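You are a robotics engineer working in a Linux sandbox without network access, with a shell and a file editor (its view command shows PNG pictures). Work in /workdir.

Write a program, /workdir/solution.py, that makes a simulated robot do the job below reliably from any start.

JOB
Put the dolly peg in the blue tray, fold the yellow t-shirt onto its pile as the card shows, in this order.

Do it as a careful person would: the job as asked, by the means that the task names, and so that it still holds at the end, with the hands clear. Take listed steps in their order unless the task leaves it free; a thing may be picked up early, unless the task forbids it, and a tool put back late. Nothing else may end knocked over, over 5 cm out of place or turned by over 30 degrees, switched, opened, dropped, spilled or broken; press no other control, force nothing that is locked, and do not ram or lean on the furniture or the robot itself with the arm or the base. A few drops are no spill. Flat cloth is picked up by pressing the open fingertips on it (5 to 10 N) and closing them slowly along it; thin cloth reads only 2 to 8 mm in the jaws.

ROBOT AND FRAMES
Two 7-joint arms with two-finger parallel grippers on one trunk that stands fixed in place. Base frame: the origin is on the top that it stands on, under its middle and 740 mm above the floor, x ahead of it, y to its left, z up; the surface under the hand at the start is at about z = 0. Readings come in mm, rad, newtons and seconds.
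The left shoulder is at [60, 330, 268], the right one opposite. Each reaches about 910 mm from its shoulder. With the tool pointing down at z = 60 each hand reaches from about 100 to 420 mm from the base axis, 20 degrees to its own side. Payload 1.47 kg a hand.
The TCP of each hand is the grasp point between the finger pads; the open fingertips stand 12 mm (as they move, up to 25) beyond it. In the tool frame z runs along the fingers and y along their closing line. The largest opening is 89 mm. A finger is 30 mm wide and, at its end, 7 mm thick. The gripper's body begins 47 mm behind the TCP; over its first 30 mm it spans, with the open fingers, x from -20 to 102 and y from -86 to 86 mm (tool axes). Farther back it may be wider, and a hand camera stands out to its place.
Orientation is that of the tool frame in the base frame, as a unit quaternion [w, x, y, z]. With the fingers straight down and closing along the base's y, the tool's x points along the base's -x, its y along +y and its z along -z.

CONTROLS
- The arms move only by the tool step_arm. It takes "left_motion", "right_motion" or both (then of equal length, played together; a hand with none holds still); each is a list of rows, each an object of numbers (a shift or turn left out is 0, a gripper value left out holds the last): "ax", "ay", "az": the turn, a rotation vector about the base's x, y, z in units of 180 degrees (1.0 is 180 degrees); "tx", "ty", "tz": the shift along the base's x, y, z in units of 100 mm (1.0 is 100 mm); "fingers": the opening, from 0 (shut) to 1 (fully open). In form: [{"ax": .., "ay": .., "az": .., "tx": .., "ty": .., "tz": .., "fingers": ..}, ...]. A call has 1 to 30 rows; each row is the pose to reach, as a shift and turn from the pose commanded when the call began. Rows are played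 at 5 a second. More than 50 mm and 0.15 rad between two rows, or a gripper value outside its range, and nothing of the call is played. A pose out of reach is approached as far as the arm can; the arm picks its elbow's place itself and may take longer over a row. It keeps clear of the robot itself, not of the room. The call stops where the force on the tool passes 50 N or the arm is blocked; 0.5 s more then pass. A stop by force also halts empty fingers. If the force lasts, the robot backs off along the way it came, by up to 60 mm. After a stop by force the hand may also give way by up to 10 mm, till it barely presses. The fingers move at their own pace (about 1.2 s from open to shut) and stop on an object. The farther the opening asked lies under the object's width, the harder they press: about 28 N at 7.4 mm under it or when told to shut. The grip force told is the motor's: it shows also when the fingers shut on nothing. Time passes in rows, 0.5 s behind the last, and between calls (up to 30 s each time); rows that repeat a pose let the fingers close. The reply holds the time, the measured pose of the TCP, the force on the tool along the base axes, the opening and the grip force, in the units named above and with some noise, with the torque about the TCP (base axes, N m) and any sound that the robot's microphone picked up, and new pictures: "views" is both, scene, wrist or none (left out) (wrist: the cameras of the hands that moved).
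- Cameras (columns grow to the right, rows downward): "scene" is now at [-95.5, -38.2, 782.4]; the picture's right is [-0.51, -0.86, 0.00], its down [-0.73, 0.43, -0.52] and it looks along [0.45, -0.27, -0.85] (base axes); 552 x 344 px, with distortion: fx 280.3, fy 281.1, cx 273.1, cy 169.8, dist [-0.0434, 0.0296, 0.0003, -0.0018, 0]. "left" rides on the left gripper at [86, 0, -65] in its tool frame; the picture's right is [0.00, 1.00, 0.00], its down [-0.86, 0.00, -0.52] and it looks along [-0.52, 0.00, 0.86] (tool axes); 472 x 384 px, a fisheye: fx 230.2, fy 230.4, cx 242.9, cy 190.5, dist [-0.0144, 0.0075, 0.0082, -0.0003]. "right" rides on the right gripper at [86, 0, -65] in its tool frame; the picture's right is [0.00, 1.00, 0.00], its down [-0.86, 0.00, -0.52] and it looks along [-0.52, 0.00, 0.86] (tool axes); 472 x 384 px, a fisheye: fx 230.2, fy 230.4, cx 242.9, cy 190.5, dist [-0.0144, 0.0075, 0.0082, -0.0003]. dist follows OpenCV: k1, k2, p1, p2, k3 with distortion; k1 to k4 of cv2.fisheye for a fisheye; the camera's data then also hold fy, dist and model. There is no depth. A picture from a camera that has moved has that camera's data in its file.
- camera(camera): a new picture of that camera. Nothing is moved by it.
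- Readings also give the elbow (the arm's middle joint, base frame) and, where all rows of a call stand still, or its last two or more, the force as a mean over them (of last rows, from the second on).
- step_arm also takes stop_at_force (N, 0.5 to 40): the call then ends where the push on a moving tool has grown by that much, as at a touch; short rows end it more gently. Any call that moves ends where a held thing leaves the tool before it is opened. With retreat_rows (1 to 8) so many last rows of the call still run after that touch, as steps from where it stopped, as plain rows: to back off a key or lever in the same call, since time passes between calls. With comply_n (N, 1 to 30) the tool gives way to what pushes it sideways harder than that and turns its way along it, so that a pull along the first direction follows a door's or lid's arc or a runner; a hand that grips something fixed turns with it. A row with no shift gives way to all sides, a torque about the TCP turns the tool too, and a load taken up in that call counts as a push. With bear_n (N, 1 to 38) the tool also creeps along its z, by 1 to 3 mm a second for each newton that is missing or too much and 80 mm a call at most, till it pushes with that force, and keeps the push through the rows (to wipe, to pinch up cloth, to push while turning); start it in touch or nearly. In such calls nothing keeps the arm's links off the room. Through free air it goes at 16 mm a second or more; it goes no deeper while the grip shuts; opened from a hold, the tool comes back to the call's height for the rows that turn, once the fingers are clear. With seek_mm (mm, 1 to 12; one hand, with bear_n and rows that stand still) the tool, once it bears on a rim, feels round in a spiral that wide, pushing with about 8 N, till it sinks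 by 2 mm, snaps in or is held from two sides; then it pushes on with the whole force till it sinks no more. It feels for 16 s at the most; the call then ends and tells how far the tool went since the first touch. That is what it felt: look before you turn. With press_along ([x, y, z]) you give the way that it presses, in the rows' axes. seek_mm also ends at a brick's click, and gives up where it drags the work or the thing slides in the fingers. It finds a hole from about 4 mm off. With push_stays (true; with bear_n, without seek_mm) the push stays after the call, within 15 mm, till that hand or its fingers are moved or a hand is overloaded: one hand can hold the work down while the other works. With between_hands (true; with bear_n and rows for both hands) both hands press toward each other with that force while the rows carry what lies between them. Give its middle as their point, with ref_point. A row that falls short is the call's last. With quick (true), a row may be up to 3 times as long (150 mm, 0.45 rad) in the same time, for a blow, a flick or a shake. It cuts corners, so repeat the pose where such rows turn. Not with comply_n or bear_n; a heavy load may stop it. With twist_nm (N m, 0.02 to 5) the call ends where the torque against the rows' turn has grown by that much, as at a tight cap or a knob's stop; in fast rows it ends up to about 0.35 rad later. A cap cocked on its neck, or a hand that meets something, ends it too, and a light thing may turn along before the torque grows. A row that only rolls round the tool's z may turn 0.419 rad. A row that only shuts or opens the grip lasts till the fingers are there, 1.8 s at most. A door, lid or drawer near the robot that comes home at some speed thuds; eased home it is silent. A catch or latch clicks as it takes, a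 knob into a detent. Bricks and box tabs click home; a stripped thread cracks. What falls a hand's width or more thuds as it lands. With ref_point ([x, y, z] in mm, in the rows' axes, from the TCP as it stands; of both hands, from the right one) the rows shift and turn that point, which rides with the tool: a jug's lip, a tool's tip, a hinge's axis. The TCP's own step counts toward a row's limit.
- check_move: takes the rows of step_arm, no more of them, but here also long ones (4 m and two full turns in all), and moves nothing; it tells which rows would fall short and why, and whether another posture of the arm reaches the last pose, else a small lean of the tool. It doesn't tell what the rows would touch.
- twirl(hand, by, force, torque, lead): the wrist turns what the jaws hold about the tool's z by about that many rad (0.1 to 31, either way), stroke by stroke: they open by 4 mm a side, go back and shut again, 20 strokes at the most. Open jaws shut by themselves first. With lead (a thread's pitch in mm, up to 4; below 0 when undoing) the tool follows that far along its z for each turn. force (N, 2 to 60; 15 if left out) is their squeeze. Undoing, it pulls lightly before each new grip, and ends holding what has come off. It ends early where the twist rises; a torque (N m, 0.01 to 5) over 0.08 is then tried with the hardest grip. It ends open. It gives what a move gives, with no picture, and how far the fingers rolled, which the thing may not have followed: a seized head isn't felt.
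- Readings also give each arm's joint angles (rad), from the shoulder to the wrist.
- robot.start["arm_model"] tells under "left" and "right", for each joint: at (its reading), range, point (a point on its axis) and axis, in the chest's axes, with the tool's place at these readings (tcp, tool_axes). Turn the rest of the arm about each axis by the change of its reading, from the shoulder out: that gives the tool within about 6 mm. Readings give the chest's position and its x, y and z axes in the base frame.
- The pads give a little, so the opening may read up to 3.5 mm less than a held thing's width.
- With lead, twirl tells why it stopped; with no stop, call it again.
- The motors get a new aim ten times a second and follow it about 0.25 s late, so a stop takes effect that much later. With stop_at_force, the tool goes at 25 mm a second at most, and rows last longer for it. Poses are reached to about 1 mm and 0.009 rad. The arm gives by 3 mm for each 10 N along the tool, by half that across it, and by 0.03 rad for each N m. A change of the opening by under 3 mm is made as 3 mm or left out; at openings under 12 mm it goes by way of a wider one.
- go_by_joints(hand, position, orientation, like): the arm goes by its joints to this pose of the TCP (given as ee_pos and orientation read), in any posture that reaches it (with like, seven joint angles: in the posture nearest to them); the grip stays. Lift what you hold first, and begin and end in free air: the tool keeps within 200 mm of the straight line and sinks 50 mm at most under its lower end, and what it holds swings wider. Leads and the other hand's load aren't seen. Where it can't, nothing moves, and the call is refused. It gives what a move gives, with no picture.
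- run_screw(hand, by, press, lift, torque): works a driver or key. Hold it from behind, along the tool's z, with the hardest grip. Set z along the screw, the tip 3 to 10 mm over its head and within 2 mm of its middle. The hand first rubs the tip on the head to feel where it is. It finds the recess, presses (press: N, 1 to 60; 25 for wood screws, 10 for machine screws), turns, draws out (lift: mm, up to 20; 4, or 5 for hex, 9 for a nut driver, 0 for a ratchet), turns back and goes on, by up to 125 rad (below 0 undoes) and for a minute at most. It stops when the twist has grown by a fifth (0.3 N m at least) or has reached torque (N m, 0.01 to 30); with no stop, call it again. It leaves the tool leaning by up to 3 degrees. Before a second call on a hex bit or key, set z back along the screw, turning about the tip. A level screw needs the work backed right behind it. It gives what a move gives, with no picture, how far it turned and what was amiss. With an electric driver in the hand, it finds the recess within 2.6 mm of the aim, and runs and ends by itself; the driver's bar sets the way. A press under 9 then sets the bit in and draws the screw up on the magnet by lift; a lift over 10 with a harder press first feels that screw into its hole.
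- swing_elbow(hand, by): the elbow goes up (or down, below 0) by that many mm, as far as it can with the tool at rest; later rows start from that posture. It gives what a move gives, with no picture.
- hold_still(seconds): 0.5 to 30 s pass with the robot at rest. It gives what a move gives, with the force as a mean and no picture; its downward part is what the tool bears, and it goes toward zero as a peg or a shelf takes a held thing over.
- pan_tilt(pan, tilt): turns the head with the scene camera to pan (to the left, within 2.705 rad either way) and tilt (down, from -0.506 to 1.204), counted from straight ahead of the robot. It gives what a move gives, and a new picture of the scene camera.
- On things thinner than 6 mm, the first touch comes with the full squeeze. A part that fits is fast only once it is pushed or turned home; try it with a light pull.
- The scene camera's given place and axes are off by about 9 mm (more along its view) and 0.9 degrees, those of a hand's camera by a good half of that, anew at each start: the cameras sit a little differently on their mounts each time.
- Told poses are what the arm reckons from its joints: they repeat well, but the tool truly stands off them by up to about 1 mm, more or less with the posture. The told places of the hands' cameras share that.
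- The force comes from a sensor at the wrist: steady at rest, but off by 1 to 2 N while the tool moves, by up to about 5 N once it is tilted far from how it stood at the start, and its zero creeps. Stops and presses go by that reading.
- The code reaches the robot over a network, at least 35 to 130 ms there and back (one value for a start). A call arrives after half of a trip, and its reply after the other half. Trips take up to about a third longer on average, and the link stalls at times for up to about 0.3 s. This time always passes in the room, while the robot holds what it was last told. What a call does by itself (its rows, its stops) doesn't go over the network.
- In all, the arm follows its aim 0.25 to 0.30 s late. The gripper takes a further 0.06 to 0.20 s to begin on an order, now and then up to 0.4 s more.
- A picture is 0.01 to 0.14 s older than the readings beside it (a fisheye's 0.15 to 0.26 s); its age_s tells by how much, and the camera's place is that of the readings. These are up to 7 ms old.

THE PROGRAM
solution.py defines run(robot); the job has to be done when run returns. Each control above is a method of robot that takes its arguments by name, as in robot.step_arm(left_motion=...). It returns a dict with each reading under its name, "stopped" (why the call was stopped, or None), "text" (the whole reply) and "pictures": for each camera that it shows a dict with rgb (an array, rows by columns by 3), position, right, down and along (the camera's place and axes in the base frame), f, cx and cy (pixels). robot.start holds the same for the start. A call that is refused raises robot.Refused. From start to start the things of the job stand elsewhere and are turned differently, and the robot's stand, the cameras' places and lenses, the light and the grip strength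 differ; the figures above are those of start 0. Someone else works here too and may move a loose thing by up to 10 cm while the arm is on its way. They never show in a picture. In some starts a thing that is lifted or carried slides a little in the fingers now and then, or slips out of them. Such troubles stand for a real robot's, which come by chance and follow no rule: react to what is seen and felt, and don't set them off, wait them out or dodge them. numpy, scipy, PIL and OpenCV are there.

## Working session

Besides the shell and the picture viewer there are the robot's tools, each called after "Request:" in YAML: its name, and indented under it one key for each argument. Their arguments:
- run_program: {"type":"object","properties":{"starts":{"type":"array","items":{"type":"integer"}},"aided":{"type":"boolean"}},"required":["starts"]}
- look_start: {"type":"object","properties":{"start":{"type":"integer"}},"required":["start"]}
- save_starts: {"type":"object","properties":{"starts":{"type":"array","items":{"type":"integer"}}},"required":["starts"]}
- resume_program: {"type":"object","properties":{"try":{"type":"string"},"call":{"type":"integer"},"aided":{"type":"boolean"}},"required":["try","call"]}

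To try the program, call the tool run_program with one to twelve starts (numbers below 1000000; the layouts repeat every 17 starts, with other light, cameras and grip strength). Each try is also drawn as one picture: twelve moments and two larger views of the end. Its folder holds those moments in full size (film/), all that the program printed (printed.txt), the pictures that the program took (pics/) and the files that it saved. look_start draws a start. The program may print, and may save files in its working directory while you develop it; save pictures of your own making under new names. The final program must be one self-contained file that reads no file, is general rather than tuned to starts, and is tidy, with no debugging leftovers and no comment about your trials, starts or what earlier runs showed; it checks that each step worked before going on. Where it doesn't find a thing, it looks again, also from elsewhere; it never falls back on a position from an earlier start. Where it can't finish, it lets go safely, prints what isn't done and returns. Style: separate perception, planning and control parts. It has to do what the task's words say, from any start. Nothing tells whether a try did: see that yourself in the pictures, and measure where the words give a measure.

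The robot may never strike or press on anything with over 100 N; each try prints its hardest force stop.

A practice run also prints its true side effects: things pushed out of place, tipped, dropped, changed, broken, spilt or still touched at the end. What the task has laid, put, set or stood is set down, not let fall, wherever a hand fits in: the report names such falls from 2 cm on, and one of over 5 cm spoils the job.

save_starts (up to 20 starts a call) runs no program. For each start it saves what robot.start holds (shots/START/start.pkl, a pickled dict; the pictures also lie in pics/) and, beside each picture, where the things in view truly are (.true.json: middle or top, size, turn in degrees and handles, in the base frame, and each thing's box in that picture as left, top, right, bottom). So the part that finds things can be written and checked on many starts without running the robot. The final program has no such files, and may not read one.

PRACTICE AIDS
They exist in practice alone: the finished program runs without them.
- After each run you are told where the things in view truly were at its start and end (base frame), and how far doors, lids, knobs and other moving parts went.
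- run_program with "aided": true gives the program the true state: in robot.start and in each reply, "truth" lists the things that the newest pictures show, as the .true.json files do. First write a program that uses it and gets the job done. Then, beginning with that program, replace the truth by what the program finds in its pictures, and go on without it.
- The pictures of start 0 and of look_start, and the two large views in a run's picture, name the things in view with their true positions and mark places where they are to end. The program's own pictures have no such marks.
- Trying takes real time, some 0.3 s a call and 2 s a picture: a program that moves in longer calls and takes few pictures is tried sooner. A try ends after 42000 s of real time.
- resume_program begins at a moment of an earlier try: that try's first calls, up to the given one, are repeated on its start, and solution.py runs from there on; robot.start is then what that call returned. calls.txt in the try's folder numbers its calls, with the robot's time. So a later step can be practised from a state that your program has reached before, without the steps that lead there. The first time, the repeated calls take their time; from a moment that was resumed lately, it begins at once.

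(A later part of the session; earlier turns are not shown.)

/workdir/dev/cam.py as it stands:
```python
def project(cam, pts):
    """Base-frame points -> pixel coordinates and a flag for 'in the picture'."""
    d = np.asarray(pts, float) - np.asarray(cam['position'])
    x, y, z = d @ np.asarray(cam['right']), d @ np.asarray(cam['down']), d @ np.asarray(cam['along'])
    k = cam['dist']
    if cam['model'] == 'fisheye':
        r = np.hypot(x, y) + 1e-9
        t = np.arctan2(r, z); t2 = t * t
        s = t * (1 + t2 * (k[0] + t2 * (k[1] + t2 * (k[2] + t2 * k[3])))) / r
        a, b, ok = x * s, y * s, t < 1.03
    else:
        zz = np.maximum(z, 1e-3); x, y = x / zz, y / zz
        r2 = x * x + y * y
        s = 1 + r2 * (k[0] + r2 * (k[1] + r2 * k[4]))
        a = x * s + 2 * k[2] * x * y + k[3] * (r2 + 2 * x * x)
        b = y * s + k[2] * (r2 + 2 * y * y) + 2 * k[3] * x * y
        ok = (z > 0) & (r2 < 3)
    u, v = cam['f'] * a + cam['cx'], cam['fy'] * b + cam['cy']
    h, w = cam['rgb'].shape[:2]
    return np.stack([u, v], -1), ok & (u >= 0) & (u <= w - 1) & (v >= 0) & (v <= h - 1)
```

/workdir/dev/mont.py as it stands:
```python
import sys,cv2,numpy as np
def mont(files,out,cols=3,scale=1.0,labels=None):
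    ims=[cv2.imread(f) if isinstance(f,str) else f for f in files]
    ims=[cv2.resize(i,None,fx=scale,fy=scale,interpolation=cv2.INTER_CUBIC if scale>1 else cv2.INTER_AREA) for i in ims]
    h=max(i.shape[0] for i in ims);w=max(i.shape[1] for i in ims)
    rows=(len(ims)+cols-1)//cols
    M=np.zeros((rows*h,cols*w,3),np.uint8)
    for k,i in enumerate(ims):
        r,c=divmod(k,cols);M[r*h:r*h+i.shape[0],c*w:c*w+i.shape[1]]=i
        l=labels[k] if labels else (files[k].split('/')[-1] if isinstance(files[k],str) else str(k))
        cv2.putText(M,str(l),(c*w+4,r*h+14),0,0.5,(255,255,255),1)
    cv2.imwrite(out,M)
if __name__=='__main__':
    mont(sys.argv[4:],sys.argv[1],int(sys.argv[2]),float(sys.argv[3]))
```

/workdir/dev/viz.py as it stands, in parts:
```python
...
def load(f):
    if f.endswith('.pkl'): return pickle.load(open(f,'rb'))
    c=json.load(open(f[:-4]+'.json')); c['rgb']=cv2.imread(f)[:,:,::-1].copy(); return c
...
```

```bash
cd /workdir; grep -v "^  hold" runs/009_start6/log.txt | cut -c1-200 | sed -n 7,100p | grep -v jump; grep -h -B1 "TROUBLE\|>" runs/009_start0/log.txt | cut -c1-250| head -20; cd dev; cat > t.py <<'E'
from viz import *
ims=[];lab=[]
for s in (1,6,13):
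    for v in ('shirt','pile','peg','tray'):
        ims.append(load(f'../runs/009_start{s}/{v}.pkl')['rgb'][:,:,::-1].copy());lab.append(f'{s} {v}')
mont(ims,'m1.png',4,1,lab)
E
python3 t.py
```

```text
A
  step t=29.0 real=88 l [608 303  51] F[0 0 0] w34.0 q7=-0.02 eY288 | r [602 -79  47] F[0 0 0] w29.6 q7=-0.99 eY-179
  step t=30.4 real=91 l [608 303  51] F[0 0 0] w0.0 q7=-0.02 eY288 | r [602 -78  47] F[0 0 0] w0.0 q7=-0.99 eY-179
  step t=31.4 real=94 l [593 303  50] F[0 0 0] w0.0 q7=-0.02 eY288 | r [594 -72  45] F[0 0 0] w0.0 q7=-1.19 eY-187
  step t=36.5 real=110 l [427 474 336] F[0 0 0] w0.0 q7=0.92 eY327 | r [785 364 341] F[1 0 0] w0.0 q7=-1.97 eY-34
  step t=41.0 real=123 l [329 108  46] F[0 0 0] w0.0 q7=1.59 eY217 | r [686  -5  45] F[0 0 0] w0.0 q7=-2.56 eY-156
  step t=44.2 real=130 l [329 107  94] F[0 0 0] w30.0 q7=1.61 eY223 | r [685 -13  95] F[0 0 0] w30.0 q7=-2.57 eY-168
B
  step t=57.1 real=162 l [391 327  45] F[0 0 0] w21.8 q7=-0.35 eY293 | r [717 328  45] F[0 0 0] w25.9 q7=1.12 eY13
  step t=58.2 real=166 l [391 327  45] F[0 0 0] w0.0 q7=-0.35 eY293 | r [717 328  45] F[0 0 0] w0.0 q7=1.12 eY13
  step t=59.6 real=170 l [392 331  46] F[0 0 0] w0.0 q7=-0.25 eY282 | r [708 296  99] F[0 0 0] w0.0 q7=1.08 eY-24
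  step t=62.8 real=179 l [366 230  47] F[0 0 0] w0.0 q7=0.24 eY224 | r [647  64  47] F[0 0 0] w0.0 q7=0.53 eY-142
  step t=66.0 real=187 l [359 210 100] F[0 0 0] w15.9 q7=0.23 eY225 | r [641  41 105] F[1 0 0] w15.9 q7=0.56 eY-176
C 15 0
  step t=79.0 real=223 l [373 282  49] F[0 0 0] w30.0 q7=1.04 eY301 | r [335 141  45] F[0 0 0] w30.0 q7=2.71 eY-175
  step t=81.2 real=229 l [373 283  49] F[0 0 0] w0.0 q7=1.04 eY301 | r [335 141  45] F[0 0 0] w0.0 q7=2.71 eY-175
  step t=82.0 real=232 l [375 281  49] F[0 0 0] w0.0 q7=1.04 eY301 | r [338 140  45] F[0 0 0] w0.0 q7=2.70 eY-175
  step t=83.5 real=237 l [258 312 103] F[0 0 0] w0.0 q7=0.94 eY295 | r [219 171 100] F[0 0 0] w0.0 q7=2.66 eY-198
C2
  step t=87.2 real=248 l [590 224  51] F[0 0 0] w0.0 q7=1.08 eY284 | r [552  83  46] F[0 0 0] w0.0 q7=2.71 eY-149
  step t=90.6 real=257 l [604 219 116] F[0 0 0] w18.1 q7=1.09 eY284 | r [567  79 109] F[0 0 0] w18.1 q7=2.65 eY-172
C 5 0
  step t=105.5 real=300 l [372 282  46] F[0 0 0] w30.0 q7=1.20 eY287 | r [334 141  45] F[0 0 0] w30.0 q7=2.71 eY-175
  step t=106.9 real=304 l [372 282  46] F[0 0 0] w0.0 q7=1.20 eY287 | r [334 141  45] F[0 0 0] w0.0 q7=2.71 eY-175
  step t=107.6 real=306 l [376 280  46] F[0 0 0] w0.0 q7=1.22 eY286 | r [339 141  45] F[0 0 0] w0.0 q7=2.71 eY-173
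  step t=109.2 real=312 l [258 313 102] F[0 0 0] w0.0 q7=1.12 eY286 | r [219 171 100] F[0 0 0] w0.0 q7=2.64 eY-199
C2
  step t=112.9 real=324 l [591 223  47] F[0 0 0] w0.0 q7=1.30 eY269 | r [552  83  44] F[0 0 0] w0.0 q7=2.71 eY-149
  step t=116.1 real=332 l [604 220 112] F[0 0 0] w18.1 q7=1.30 eY268 | r [568  78 110] F[0 0 0] w18.1 q7=2.65 eY-172
C 25 5
  step t=130.8 real=378 l [372 282  52] F[0 0 0] w30.0 q7=0.90 eY315 | r [334 141  47] F[0 0 0] w30.0 q7=2.66 eY-188
  step t=132.2 real=382 l [372 283  51] F[0 0 0] w0.0 q7=0.91 eY315 | r [334 141  47] F[0 0 0] w0.0 q7=2.66 eY-188
  step t=132.9 real=385 l [375 281  51] F[0 0 0] w0.0 q7=0.91 eY315 | r [338 140  46] F[0 0 0] w0.0 q7=2.64 eY-188
  step t=134.3 real=390 l [259 313 107] F[0 0 0] w0.0 q7=0.80 eY307 | r [220 171 101] F[0 0 0] w0.0 q7=2.65 eY-219
C2
  step t=138.1 real=402 l [591 223  53] F[0 0 0] w0.0 q7=0.90 eY303 | r [552  83  47] F[0 0 0] w0.0 q7=2.58 eY-157
  step t=141.2 real=411 l [604 220 117] F[0 0 0] w18.1 q7=0.89 eY302 | r [568  79 110] F[0 0 0] w18.1 q7=2.57 eY-182
D
  step t=152.1 real=443 l [200 480 250] F[0 0 0] w18.1 q7=-0.48 eY283 | r [395 200  47] F[0 0 0] w40.0 q7=-2.65 eY-92
  step t=153.5 real=446 l [200 480 250] F[0 0 0] w18.1 q7=-0.48 eY284 | r [395 199  47] F[0 0 0] w0.0 q7=-2.65 eY-92
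  step t=154.4 real=449 l [200 480 250] F[0 0 0] w18.1 q7=-0.48 eY284 | r [397 200  50] F[0 0 0] w0.0 q7=-2.67 eY-68
  step t=161.0 real=468 l [200 480 250] F[0 0 0] w18.1 q7=-0.48 eY284 | r [934  31 283] F[ 1 -1  0] w0.0 q7=-1.08 eY-98
  step t=162.6 real=474 l [200 480 250] F[0 0 0] w18.1 q7=-0.48 eY284 | r [1040  -40  291] F[ 0 -1  1] w0.0 q7=-0.57 eY-110
  step t=165.6 real=482 l [199 480 250] F[0 0 0] w18.1 q7=-0.48 eY284 | r [928 169  85] F[ 0 -1  0] w0.0 q7=-0.35 eY4
  step t=167.9 real=489 l [200 480 250] F[0 0 0] w18.1 q7=-0.48 eY284 | r [921 183 166] F[ 1 -1  0] w30.0 q7=-0.26 eY-7
```

View /workdir/dev/m1.png

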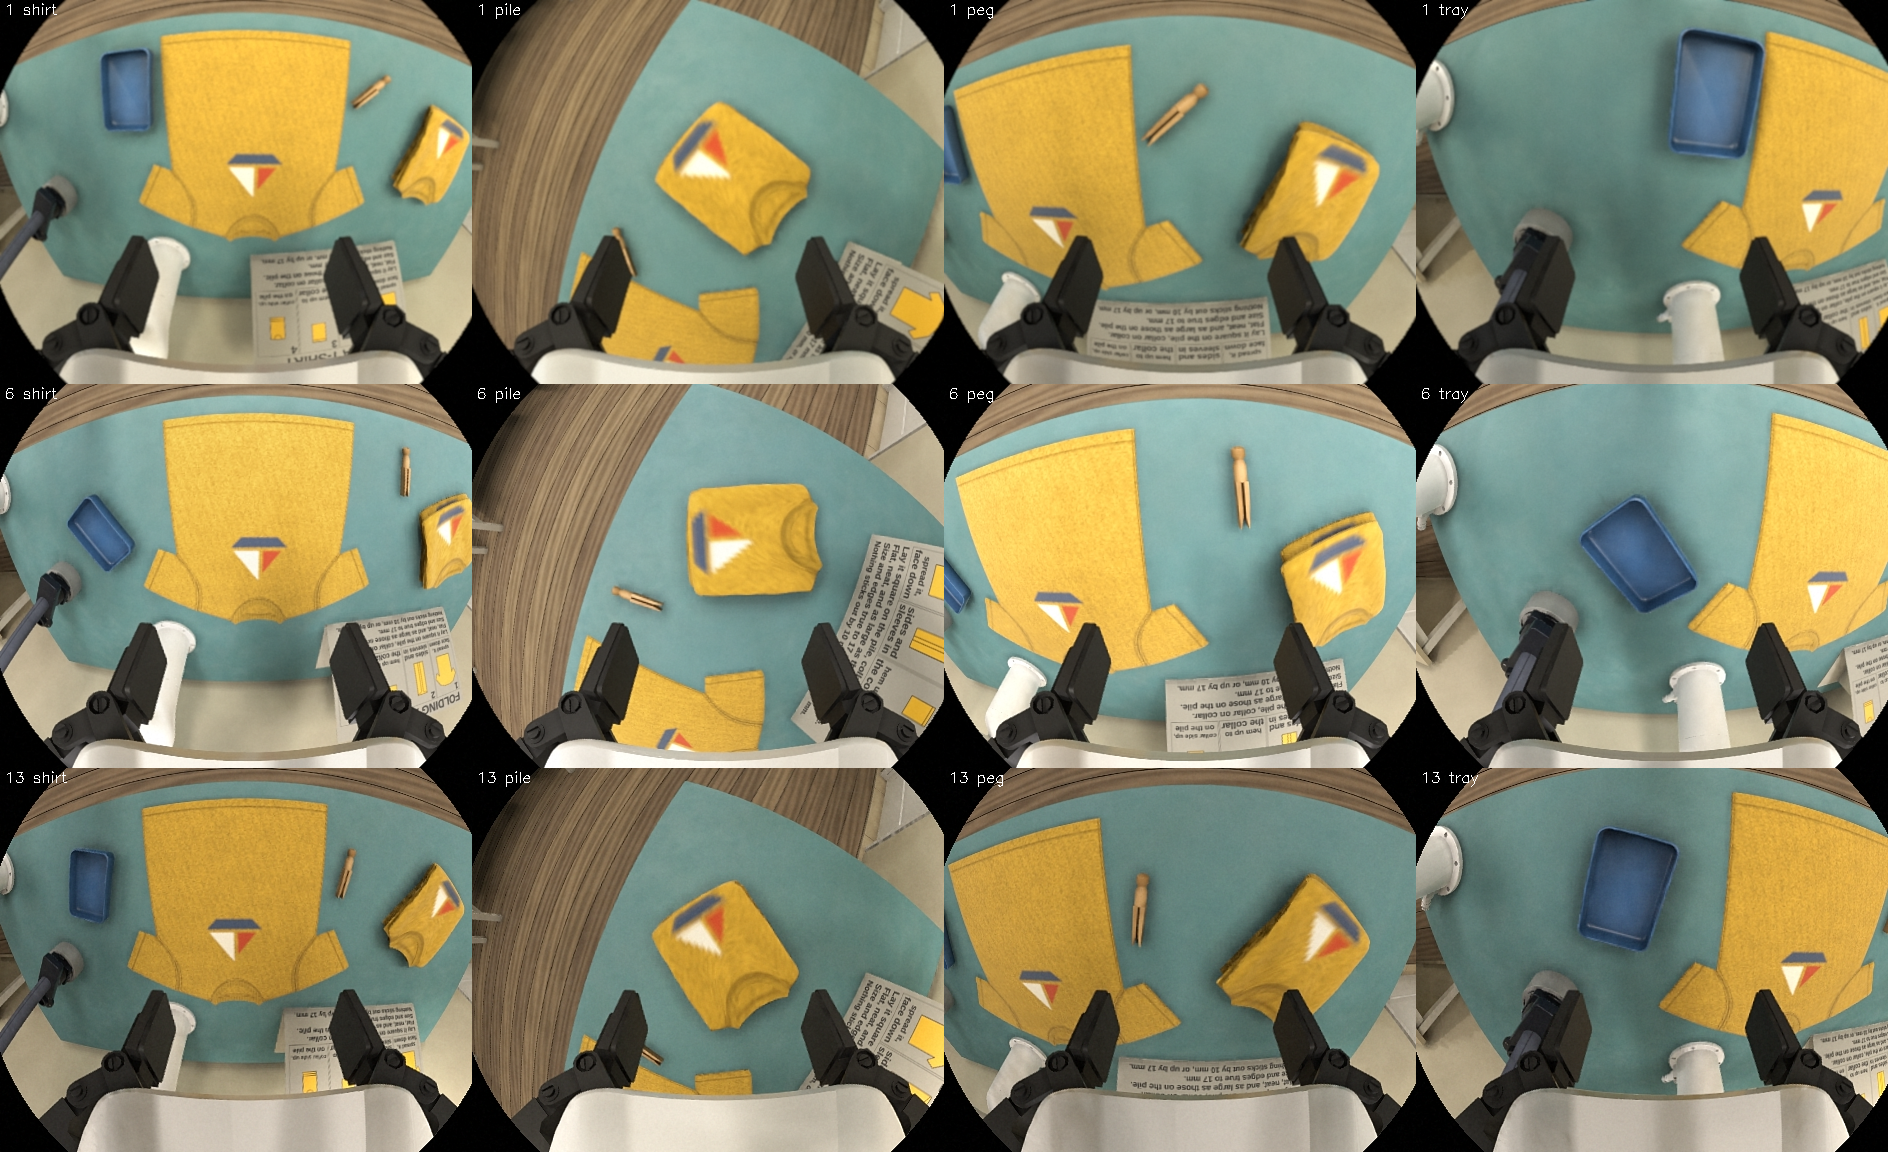

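```bash
cd /workdir; ls; ls src dev runs; cat src/a_head.py
```

```text
__pycache__
dev
pics
runs
shots
solution.py
src
start0
dev:
base.py
cam.py
dbg.py
e1.py
e2.py
e3.py
e4.py
e5.py
e6.py
ids.py
kin.py
load.txt
m1.png
m2.png
mk.sh
mock.py
mont.py
pics.py
prim.py
quiet.py
t.py
t2.py
tb.py
viz.py

runs:
002_start1
003_start0
004_start0
005_start0
006_start0
006_start2
007_start0
007_start12
007_start2
007_start3
007_start4
007_start7
007_start8
007_start9
008_start0
008_start1
008_start12
008_start13
008_start2
008_start3
008_start4
008_start5
008_start6
008_start7
008_start8
008_start9
009_start0
009_start1
009_start10
009_start11
009_start13
009_start14
009_start16
009_start2
009_start4
009_start5
009_start6
009_start9

src:
a_head.py
c_plan.py
d_control.py
"""Put the dolly peg in the blue tray, then fold the yellow t-shirt onto its pile.

All places are in the bench frame (mm): x runs along the bench from the tray toward the pile,
y toward the bench's free edge, z up from its top. Angles are in degrees about z.
"""
import math
from dataclasses import dataclass, replace

import cv2
import numpy as np
from scipy.spatial.transform import Rotation

BENCH = Rotation.from_euler('z', -45, degrees=True)   # turns bench axes into base axes
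UP = np.array([0.0, 0.0, 1.0])
HANDS = ('left', 'right')


class Trouble(Exception):
    """A step could not be done."""


def heading(angle):
    return np.array([math.cos(math.radians(angle)), math.sin(math.radians(angle)), 0.0])


def bearing(vector):
    return math.degrees(math.atan2(vector[1], vector[0]))


def nearest_turn(angle, near, period=360):
    """The angle, plus whole periods, that is closest to `near`."""
    return near + (angle - near + period / 2) % period - period / 2


def to_bench(vector):
    return BENCH.inv().apply(np.asarray(vector, float))


def tool_frame(reading, hand):
    """Place and rotation of a hand's TCP in the bench frame."""
    w, x, y, z = reading[hand + '_orientation']
    return to_bench(reading[hand + '_ee_pos']), BENCH.inv() * Rotation.from_quat([x, y, z, w])


@dataclass(frozen=True)
class Frame:
    """Axes on the bench top: `along` at the given angle, `across` to the left of it."""
    origin: np.ndarray
    angle: float

    @property
    def along(self):
        return heading(self.angle)

    @property
    def across(self):
        return heading(self.angle + 90)

    def point(self, along, across=0.0, z=0.0):
        return self.origin * [1, 1, 0] + along * self.along + across * self.across + z * UP

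    def local(self, points):
        """(along, across) coordinates of bench points."""
        offset = np.asarray(points)[..., :2] - self.origin[:2]
        return np.stack([offset @ self.along[:2], offset @ self.across[:2]], -1)
```

```bash
cd /workdir; cat src/c_plan.py
```

```text
# ================================================================ planning

LEVEL = np.zeros(3)
ROLL_MARGIN = 20       # the wrist can't roll its camera to within this angle of the arm's base
HEM_REACH = 805        # from the left shoulder, the farthest place to which the hem is laid


class P:
    ll, rl, gd, beta, pull = 15, 0, 34, 12, 30


@dataclass(frozen=True)
class Pose:
    """A hand's pose. The hand's camera sits on the side opposite to `yaw`; the jaws close across it."""
    tip: np.ndarray             # the fingertips' lowest point
    yaw: float
    lean: np.ndarray = None     # where the fingers point off the vertical, as a vector in degrees
    gap: float = None           # opening of the jaws; None keeps it

    def __post_init__(self):
        object.__setattr__(self, 'tip', np.array(self.tip, float))
        object.__setattr__(self, 'lean', LEVEL if self.lean is None else self.lean)

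    def moved(self, shift, **changes):
        return replace(self, tip=self.tip + shift, **changes)


@dataclass
class Stroke:
    """One handling of the cloth: for each hand where it pinches, the legs of its way, and how it lets go."""
    grips: dict
    legs: list
    release: dict


def edge_grip(edge, outward, gather, yaw, lean=None):
    """One finger just outside the cloth's edge, the other `gather` mm inside it."""
    gap = gather + 6
    return Pose(edge * [1, 1, 0] + outward * (6 - gap / 2) + UP, yaw, lean, gap)


def sweep_off(pose, forward, gap=16, length=45):
    """Opens a little and slides on, so that the pinched edge drops flat behind the fingers."""
    steps = ((1, 0), (2, 0), (4, 0), (0.35 * length, 0), (0.7 * length, 0), (length, 2), (length + 3, 25), (0.5 * length, 80))
    return [pose.moved(forward * ahead + UP * up, gap=gap) for ahead, up in steps]


def plan_turn_over(shirt, goal, half):
    """Lifts the shirt by one fold line and lays it face down on `goal`, which also brings that side in."""
    frame = shirt.frame
    span = shirt.shoulder - 36
    grips = {'left': Pose(frame.point(12, half + 18, 4), frame.angle + 270, gap=34),
             'right': Pose(frame.point(shirt.shoulder - 18, half + 12, 4), frame.angle + 360, 8 * frame.along, gap=30)}

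    def both(left, angle, extra=0.0, tilt=0.0):
        right = left + span * heading(angle) - extra * heading(angle + 90)
        return Pose(left, angle + 270), Pose(right, angle + 360, tilt * heading(angle + 90))

    start, end = grips['left'].tip, goal.point(12, 22 - half)
    peeled = start - 110 * frame.across - 35 * frame.along + 196 * UP
    hanging = end + 380 * goal.across + 335 * UP
    swung = (peeled + hanging) / 2 * [1, 1, 0] + 30 * goal.across + 340 * UP
    lift = [both(start - 15 * frame.across + 36 * UP, frame.angle)]
    turn = [both(peeled, frame.angle + 10), both(swung, (frame.angle + 10 + goal.angle) / 2), both(hanging, goal.angle - 2)]
    lay = [both(end + ahead * goal.across + height * UP, goal.angle, extra, tilt)
           for ahead, height, extra, tilt in ((280, 205, 0, 0), (110, 75, 8, 0), (30, 30, 14, 4), (0, 14, 16, 5))]
    legs = [dict(zip(HANDS, map(list, zip(*leg)))) for leg in (lift, turn, lay)]
    left, right = lay[-1]
    return Stroke(grips, legs, {'left': sweep_off(left, 0 * UP, 30), 'right': sweep_off(right, -goal.across, 30, 15)})


def plan_side(shirt, width):
    """Folds the far side over, by its hem corner and its sleeve tip, to leave a strip of this width."""
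    frame = shirt.frame
    grips, arcs = {}, {}
    for hand, edge, gather, height, tilt in (('left', shirt.hem_corner + 15 * frame.along, 16, 16, 20),
                                             ('right', shirt.sleeve_tip - 5 * frame.along, 20, 22, 12)):
        grips[hand] = edge_grip(edge, frame.across, gather, frame.angle + 180)
        drawn = grips[hand].moved(P.pull * frame.across, gap=None)
        radius = frame.local(edge)[1] - width - 11
        arcs[hand] = [drawn.moved(8 * UP)]
        arcs[hand] += [drawn.moved(-frame.across * radius * (1 - math.cos(part * math.pi))
                                   + UP * (0.75 * radius * math.sin(part * math.pi) + height * part),
                                   lean=tilt * part * frame.across)
                       for part in (0.14, 0.3, 0.5, 0.7, 0.86, 1.0)]
    legs = [{hand: arc[:3] for hand, arc in arcs.items()}, {hand: arc[3:] for hand, arc in arcs.items()}]
    return Stroke(grips, legs, {hand: sweep_off(arc[-1], -frame.across) for hand, arc in arcs.items()})


def hem_pose(strip, shoulders, hand, ahead, height):
    """A hand at a corner of the hem, leaning clear of the other hand, with its camera on the outside."""
    frame = strip.frame
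    if hand == 'left':
        return Pose(frame.point(ahead, strip.width / 2 - 17, height), frame.angle + 270, -P.ll * frame.across)
    tip = frame.point(ahead, 17 - strip.width / 2, height)
    return Pose(tip, max(frame.angle + 85, bearing(tip - shoulders[hand]) + ROLL_MARGIN), P.rl * frame.across)


def plan_hem_lift(strip, shoulders):
    """Raises the hem by its corners and draws the strip back till its collar end is within reach of both hands."""
    grips = {hand: replace(hem_pose(strip, shoulders, hand, 9, 1), gap=30) for hand in HANDS}
    collar = strip.frame.point(strip.length, strip.width / 2)
    back = max(0.0, np.linalg.norm((collar - shoulders['left'])[:2]) - HEM_REACH)
    legs = [{hand: [hem_pose(strip, shoulders, hand, ahead, height) for ahead, height in leg] for hand in HANDS}
            for leg in (((12, 40),), ((35 - back / 2, 80), (64 - back, 100)))]
    return Stroke(grips, legs, {})


def plan_hem_lay(strip, shoulders, collar, length):
    """Lays the raised hem toward the collar end, now at `collar`, to leave a packet of this length."""
    fold = collar - length
    reach = strip.length - length - 16
    way = ((-0.15, 0.78 * reach), (0.2, 0.75 * reach), (0.55, 0.52 * reach), (0.85, 52), (1, 30))
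    leg = {hand: [hem_pose(strip, shoulders, hand, fold + part * reach, height) for part, height in way] for hand in HANDS}
    return Stroke({}, [leg], {hand: sweep_off(path[-1], strip.frame.along, 18, 28) for hand, path in leg.items()})


def plan_carry(packet, pile, slant):
    """Lifts the packet by its folded edge, turns it round and lays it on the pile, collar end first.

    The hand keeps the same slant from the pinch on, so that the packet hangs square.
    """
    frame = packet.frame
    drop = packet.length - 25

    def held(tip, yaw, forward=0.0, sideways=slant):
        return Pose(tip, yaw, forward * heading(yaw - 90) - sideways * heading(yaw))

    skew = min(slant, 15)
    first, last = frame.angle + 90 - skew, nearest_turn(pile.frame.angle - 90, -180)
    grip = edge_grip(frame.point(0), -frame.along, P.gd, first, held(frame.origin, first, P.beta, slant - skew).lean)
    grip = grip.moved(UP * grip.gap / 2 * math.sin(math.radians(P.beta)))
    lift = [held(frame.point(15, 0, 45), first - 2, P.beta + 2, slant - skew / 2)]
    hang = [held(frame.point(30, 0, 140), first - 8, P.beta), held(frame.point(60, 0, drop + 60), first - 30, 5)]

    def over_pile(past_collar, height):
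        return held(pile.frame.point(pile.length - past_collar, 0, pile.top + height), last)

    ready = over_pile(-45, drop + 25)
    for part in (0.25, 0.5, 0.75, 1):
        hang.append(held(hang[1].tip + (ready.tip - hang[1].tip) * part + 60 * heading(90) * math.sin(part * math.pi),
                         first - 30 + (last - first + 30) * part))
    lay = [over_pile(*point) for point in ((-45, drop - 25), (0, drop - 30), (drop - 60, 40), (pile.length - 22, 16))]
    legs = [{'right': leg} for leg in (lift, hang, lay)]
    return Stroke({'right': grip}, legs, {'right': sweep_off(lay[-1], -pile.frame.along, 30, 30)})
```

```bash
cd /workdir; cat src/d_control.py; cat dev/mk.sh dev/dbg.py dev/ids.py dev/e6.py
```

```text
# ================================================================ control

FINGER_REACH = 24      # the nearly shut fingertips stand this far beyond the TCP
FULL_GAP = 89
WRIST_REACH = 632      # farthest that the wrist is sent from the shoulder


class Arm:
    """Kinematics of one arm, in the bench frame."""

    def __init__(self, start, hand):
        model, chest = start['arm_model'][hand], np.array(start['chest position'])
        self.rest = np.array(model['at'])
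        self.limits = np.array(model['range'])
        self.points = to_bench(np.array(model['point']) + chest)
        self.axes = to_bench(model['axis'])
        self.tcp = to_bench(np.array(model['tcp']) + chest)
        self.tool = BENCH.inv() * Rotation.from_matrix(np.array(model['tool_axes']).T)
        self.shoulder = np.append(self.points[0, :2], chest[2])

    def forward(self, joints):
        """TCP, tool rotation and the joints' points and axes at these joint angles."""
        turns = Rotation.from_rotvec(self.axes * (joints - self.rest)[:, None]).as_matrix()
        turn, shift, points, axes = np.eye(3), np.zeros(3), [], []
        for point, axis, own in zip(self.points, self.axes, turns):
            points.append(turn @ point + shift)
            axes.append(turn @ axis)
            shift = shift + turn @ (point - own @ point)
            turn = turn @ own
        return turn @ self.tcp + shift, Rotation.from_matrix(turn) * self.tool, np.array(points), np.array(axes)

    def posture(self, tcp, rotation, swivel):
        """Joint angles for a tool frame, with the elbow up and the upper arm rolled by `swivel`."""
        joints = np.array([0.0, 0.2, swivel, 2.0, 0.0, 0.9, 0.0])
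        here = bearing(self.forward(joints)[0] - self.shoulder)
        joints[0] = math.radians(nearest_turn(bearing(tcp - self.shoulder) - here, 0))
        left_over = (self.forward(joints)[1].inv() * rotation).as_rotvec()[2]
        joints[6] = np.clip(left_over, *self.limits[6])
        free = np.arange(7) != 2
        for _ in range(25):
            place, turn, points, axes = self.forward(joints)
            error = np.r_[(tcp - place) / 300, (rotation * turn.inv()).as_rotvec()]
            jacobian = np.vstack([np.cross(axes, place - points).T / 300, axes.T])[:, free]
            change = np.linalg.solve(jacobian.T @ jacobian + 1e-3 * np.eye(6), jacobian.T @ error)
            joints[free] += change / max(1.0, np.abs(change).max() / 0.4)
            if np.abs(change).max() < 1e-3:
                break
        joints[6] = nearest_turn(joints[6], 0, 2 * math.pi)
        return np.clip(joints, *self.limits.T)

    def frame(self, pose):
        """TCP and rotation for a pose, leaned outward as far as the reach demands."""
        upright = Rotation.from_euler('yz', [180, pose.yaw], degrees=True)
        wanted = Rotation.from_rotvec(np.radians(np.cross(pose.lean, UP))) * upright
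        outward = np.cross(heading(bearing(pose.tip - self.shoulder)), UP)
        for extra in range(70):
            rotation = Rotation.from_rotvec(math.radians(extra) * outward) * wanted
            x, y, z = rotation.as_matrix().T
            tcp = pose.tip - FINGER_REACH * z + UP * (15 * abs(x[2]) + 7 * abs(y[2]))
            wrist = tcp - 247 * z - self.shoulder
            radial = wrist - z * (wrist @ z)
            if np.linalg.norm(wrist - 76 * radial / np.linalg.norm(radial)) < WRIST_REACH:
                break
        return tcp, rotation


class Rig:
    """Moves the hands and takes pictures."""

    def __init__(self, robot):
        self.robot = robot
        self.reading = robot.start
        self.arms = {hand: Arm(robot.start, hand) for hand in HANDS}
        self.poses = {}

    def width(self, hand):
        return self.reading[hand + '_width']

    def tip(self, hand):
        tcp, rotation = tool_frame(self.reading, hand)
        return tcp + rotation.apply([0, 0, FINGER_REACH])

    def _call(self, control, **arguments):
        try:
            self.reading = control(**arguments)
        except self.robot.Refused as refusal:
            raise Trouble(f'a move was refused ({refusal})')
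        if self.reading['stopped']:
            raise Trouble(f'a move was stopped ({self.reading["stopped"]})')

    def _play(self, tracks, **options):
        """Plays, for each hand, a list of (tcp, rotation, gap), 30 rows to a call."""
        for first in range(0, len(next(iter(tracks.values()))), 30):
            for hand, track in tracks.items():
                here, turned = tool_frame(self.reading, hand)
                rows = []
                for tcp, rotation, gap in track[first:first + 30]:
                    shift = BENCH.apply(tcp - here) / 100
                    turn = BENCH.apply((rotation * turned.inv()).as_rotvec()) / math.pi
                    row = dict(zip(('tx', 'ty', 'tz', 'ax', 'ay', 'az'), map(float, (*shift, *turn))))
                    if gap is not None:
                        row['fingers'] = float(gap) / FULL_GAP
                    rows.append(row)
                options[hand + '_motion'] = rows
            self._call(self.robot.step_arm, **options)

    def move(self, paths, step=40.0):
        """Takes the hands together through their lists of poses, `step` mm to a row at most."""
        frames = {hand: [tool_frame(self.reading, hand)] + [self.arms[hand].frame(pose) for pose in path]
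                  for hand, path in paths.items()}
        tracks = {hand: [] for hand in paths}
        for leg in range(len(next(iter(paths.values())))):
            changes = {hand: (frame[leg + 1][0] - frame[leg][0], (frame[leg + 1][1] * frame[leg][1].inv()).as_rotvec())
                       for hand, frame in frames.items()}
            rows = max(math.ceil(max(np.linalg.norm(shift) / step, np.linalg.norm(turn) / 0.13, 1))
                       for shift, turn in changes.values())
            for hand, (shift, turn) in changes.items():
                tcp, rotation = frames[hand][leg]
                tracks[hand] += [(tcp + shift * part, Rotation.from_rotvec(turn * part) * rotation, paths[hand][leg].gap)
                                 for part in np.arange(1, rows + 1) / rows]
        self._play(tracks)
        self.poses.update({hand: path[-1] for hand, path in paths.items()})

    def travel(self, hand, pose, swivel=0.0):
        """Takes an empty hand through free air to a pose, in a posture with the elbow up."""
        tcp, rotation = self.arms[hand].frame(pose)
        x, y, z, w = (BENCH * rotation).as_quat().tolist()
        self._call(self.robot.go_by_joints, hand=hand, position=BENCH.apply(tcp).tolist(), orientation=[w, x, y, z],
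                   like=self.arms[hand].posture(tcp, rotation, swivel).tolist())
        self.poses[hand] = pose

    def set_gaps(self, gaps):
        self._play({hand: [(*tool_frame(self.reading, hand), gap)] for hand, gap in gaps.items()})

    def pinch(self, poses, force=7.0):
        """Presses the open fingertips on the cloth and shuts them along it."""
        self.move({hand: [pose.moved(45 * UP), pose.moved(5 * UP)] for hand, pose in poses.items()}, step=45)
        tracks = {}
        for hand, pose in poses.items():
            gaps = [pose.gap] * 5 + [gap for gap in (0.8 * pose.gap, 0.6 * pose.gap)] + [0]
            tracks[hand] = [(*tool_frame(self.reading, hand), gap) for gap in gaps]
        self._play(tracks, bear_n=force, press_along=[0, 0, -1])
#!/bin/bash
cd /workdir/dev; cat "$@" > ../solution.py


# ---------------------------------------------------------------- development aids
import builtins, pickle, time
_LOG = open('log.txt', 'w'); _T0 = time.time()
def log(*a):
    builtins.print(*a, file=_LOG, flush=True)
_KNOWN = ('time', 'left_', 'right_', 'chest', 'head pan', 'left joints', 'right joints', 'truth')
def note(rig, tag):
    r = rig.reading
    log(tag, 't=%.1f real=%.0f' % (r['time'], time.time() - _T0), ' | '.join('%s %s F%s w%.1f q7=%.2f eY%.0f' % (h[0], rig.tip(h).round().astype(int), np.round(r[h + '_force']).astype(int), r[h + '_width'], r[h + '_joint angles'][6], to_bench(r[h + '_elbow'])[1]) for h in HANDS))
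    for line in r['text'].split('\n'):
        if line.strip() and not line.startswith(_KNOWN): log('     >', line[:300])
_call0 = Rig._call
def _call1(self, control, **a):
    try:
        _call0(self, control, **a)
    finally:
        note(self, '  ' + ('bear' if 'bear_n' in a else 'jump' if 'like' in a else 'hold' if 'seconds' in a else 'step'))
Rig._call = _call1
def save(rig, cam, name):
    r = rig.robot.camera(camera=cam)
    pickle.dump(dict(r['pictures'][cam], truth=r.get('truth'), reading={k: v for k, v in r.items() if k not in ('pictures', 'truth')}), open(name + '.pkl', 'wb'))
    return r
IDS = {(456.7, -74.5, 267.6): 0, (490.7, -24.7, 278.7): 1, (456.9, -73.1, 254.0): 2, (389.6, -38.6, 294.9): 3, (388.7, -41.6, 331.1): 4, (462.0, -29.0, 316.5): 5, (455.5, -81.4, 287.4): 6, (390.2, -32.0, 298.8): 7, (494.3, -31.6, 295.0): 8, (504.1, -10.9, 301.2): 9, (387.5, -57.3, 331.6): 10, (459.1, -63.3, 250.8): 11, (462.9, 4.7, 313.0): 12, (458.9, -58.1, 212.5): 13, (461.8, -26.6, 266.9): 14, (462.5, -8.5, 339.2): 15, (383.8, -76.9, 339.6): 16}
def start_id(robot):
    p = np.array(robot.start["left_ee_pos"])
    return min(IDS.items(), key=lambda kv: np.linalg.norm(p - kv[0]))[1]
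from types import SimpleNamespace as NS
def V(*a): return np.array(a, float)
def run(robot):
    r = Rig(robot); SHO = {h: a.shoulder for h, a in r.arms.items()}
    def view(name, pose):
        r.travel('right', pose); robot.hold_still(seconds=.5); save(r, 'right', name)
    def park():
        r.travel('left', Pose((200, 480, 250), 180)); r.travel('right', Pose((475, 165, 320), 270))
    r.travel('left', Pose((200, 480, 250), 180))
    view('shirt', Pose((475, 165, 320), 270)); save(r, 'left', 'park')
    view('pile', Pose((880, 120, 270), 205, 28 * heading(25)))
    view('peg', Pose((730, 200, 190), 270))
    view('tray', Pose((200, 170, 200), 270))
    sid = start_id(robot)
    if sid not in (0, 6): return
    cx, XH, pl, sl = (450, 300, (892, 133, 243), 8) if sid == 0 else (500, 335, (969, 94, 298), 20)
    f0 = Arm.frame
    Arm.frame = lambda s, p: f0(s, p.moved(UP * max(0, 45 - p.tip[2])))
    def do(tag, st, sw={}):
        log(tag)
        try:
            for h, g in list(st.grips.items())[::-1]: r.travel(h, g.moved(110 * UP), sw.get(h, 0))
            if st.grips: r.move({h: [g] for h, g in st.grips.items()}); r.set_gaps({h: 0 for h in st.grips})
            for l in st.legs: r.move(l)
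            if st.release: r.move(st.release)
        except Trouble as e: log('TROUBLE', e)
    park()
    sh = NS(frame=Frame(V(cx, 315, 0), -90), shoulder=411); goal = Frame(V(XH, 176, 0), -15)
    do('A', plan_turn_over(sh, goal, 90)); park()
    do('B', plan_side(NS(frame=Frame(goal.point(0, -90), -15), hem_corner=goal.point(0, 166), sleeve_tip=goal.point(335, 253)), 180))
    goal = Frame(goal.point(0, P.pull + 9), -15); strip = NS(frame=goal, width=180, length=430)
    for P.ll, P.rl in ((15, 0), (5, 0), (25, 5)):
        park(); st = plan_hem_lift(strip, SHO); do('C %s %s' % (P.ll, P.rl), st, {'right': .4})
        col = goal.local(st.legs[-1]['left'][-1].tip)[0] + 366
        do('C2', plan_hem_lay(strip, SHO, col, 218))
    park()
    do('D', plan_carry(NS(frame=Frame(goal.point(col - 218), -15), length=218), NS(frame=Frame(V(*pl[:2], 0) - 108 * heading(pl[2]), pl[2]), length=216, top=65), sl))
```

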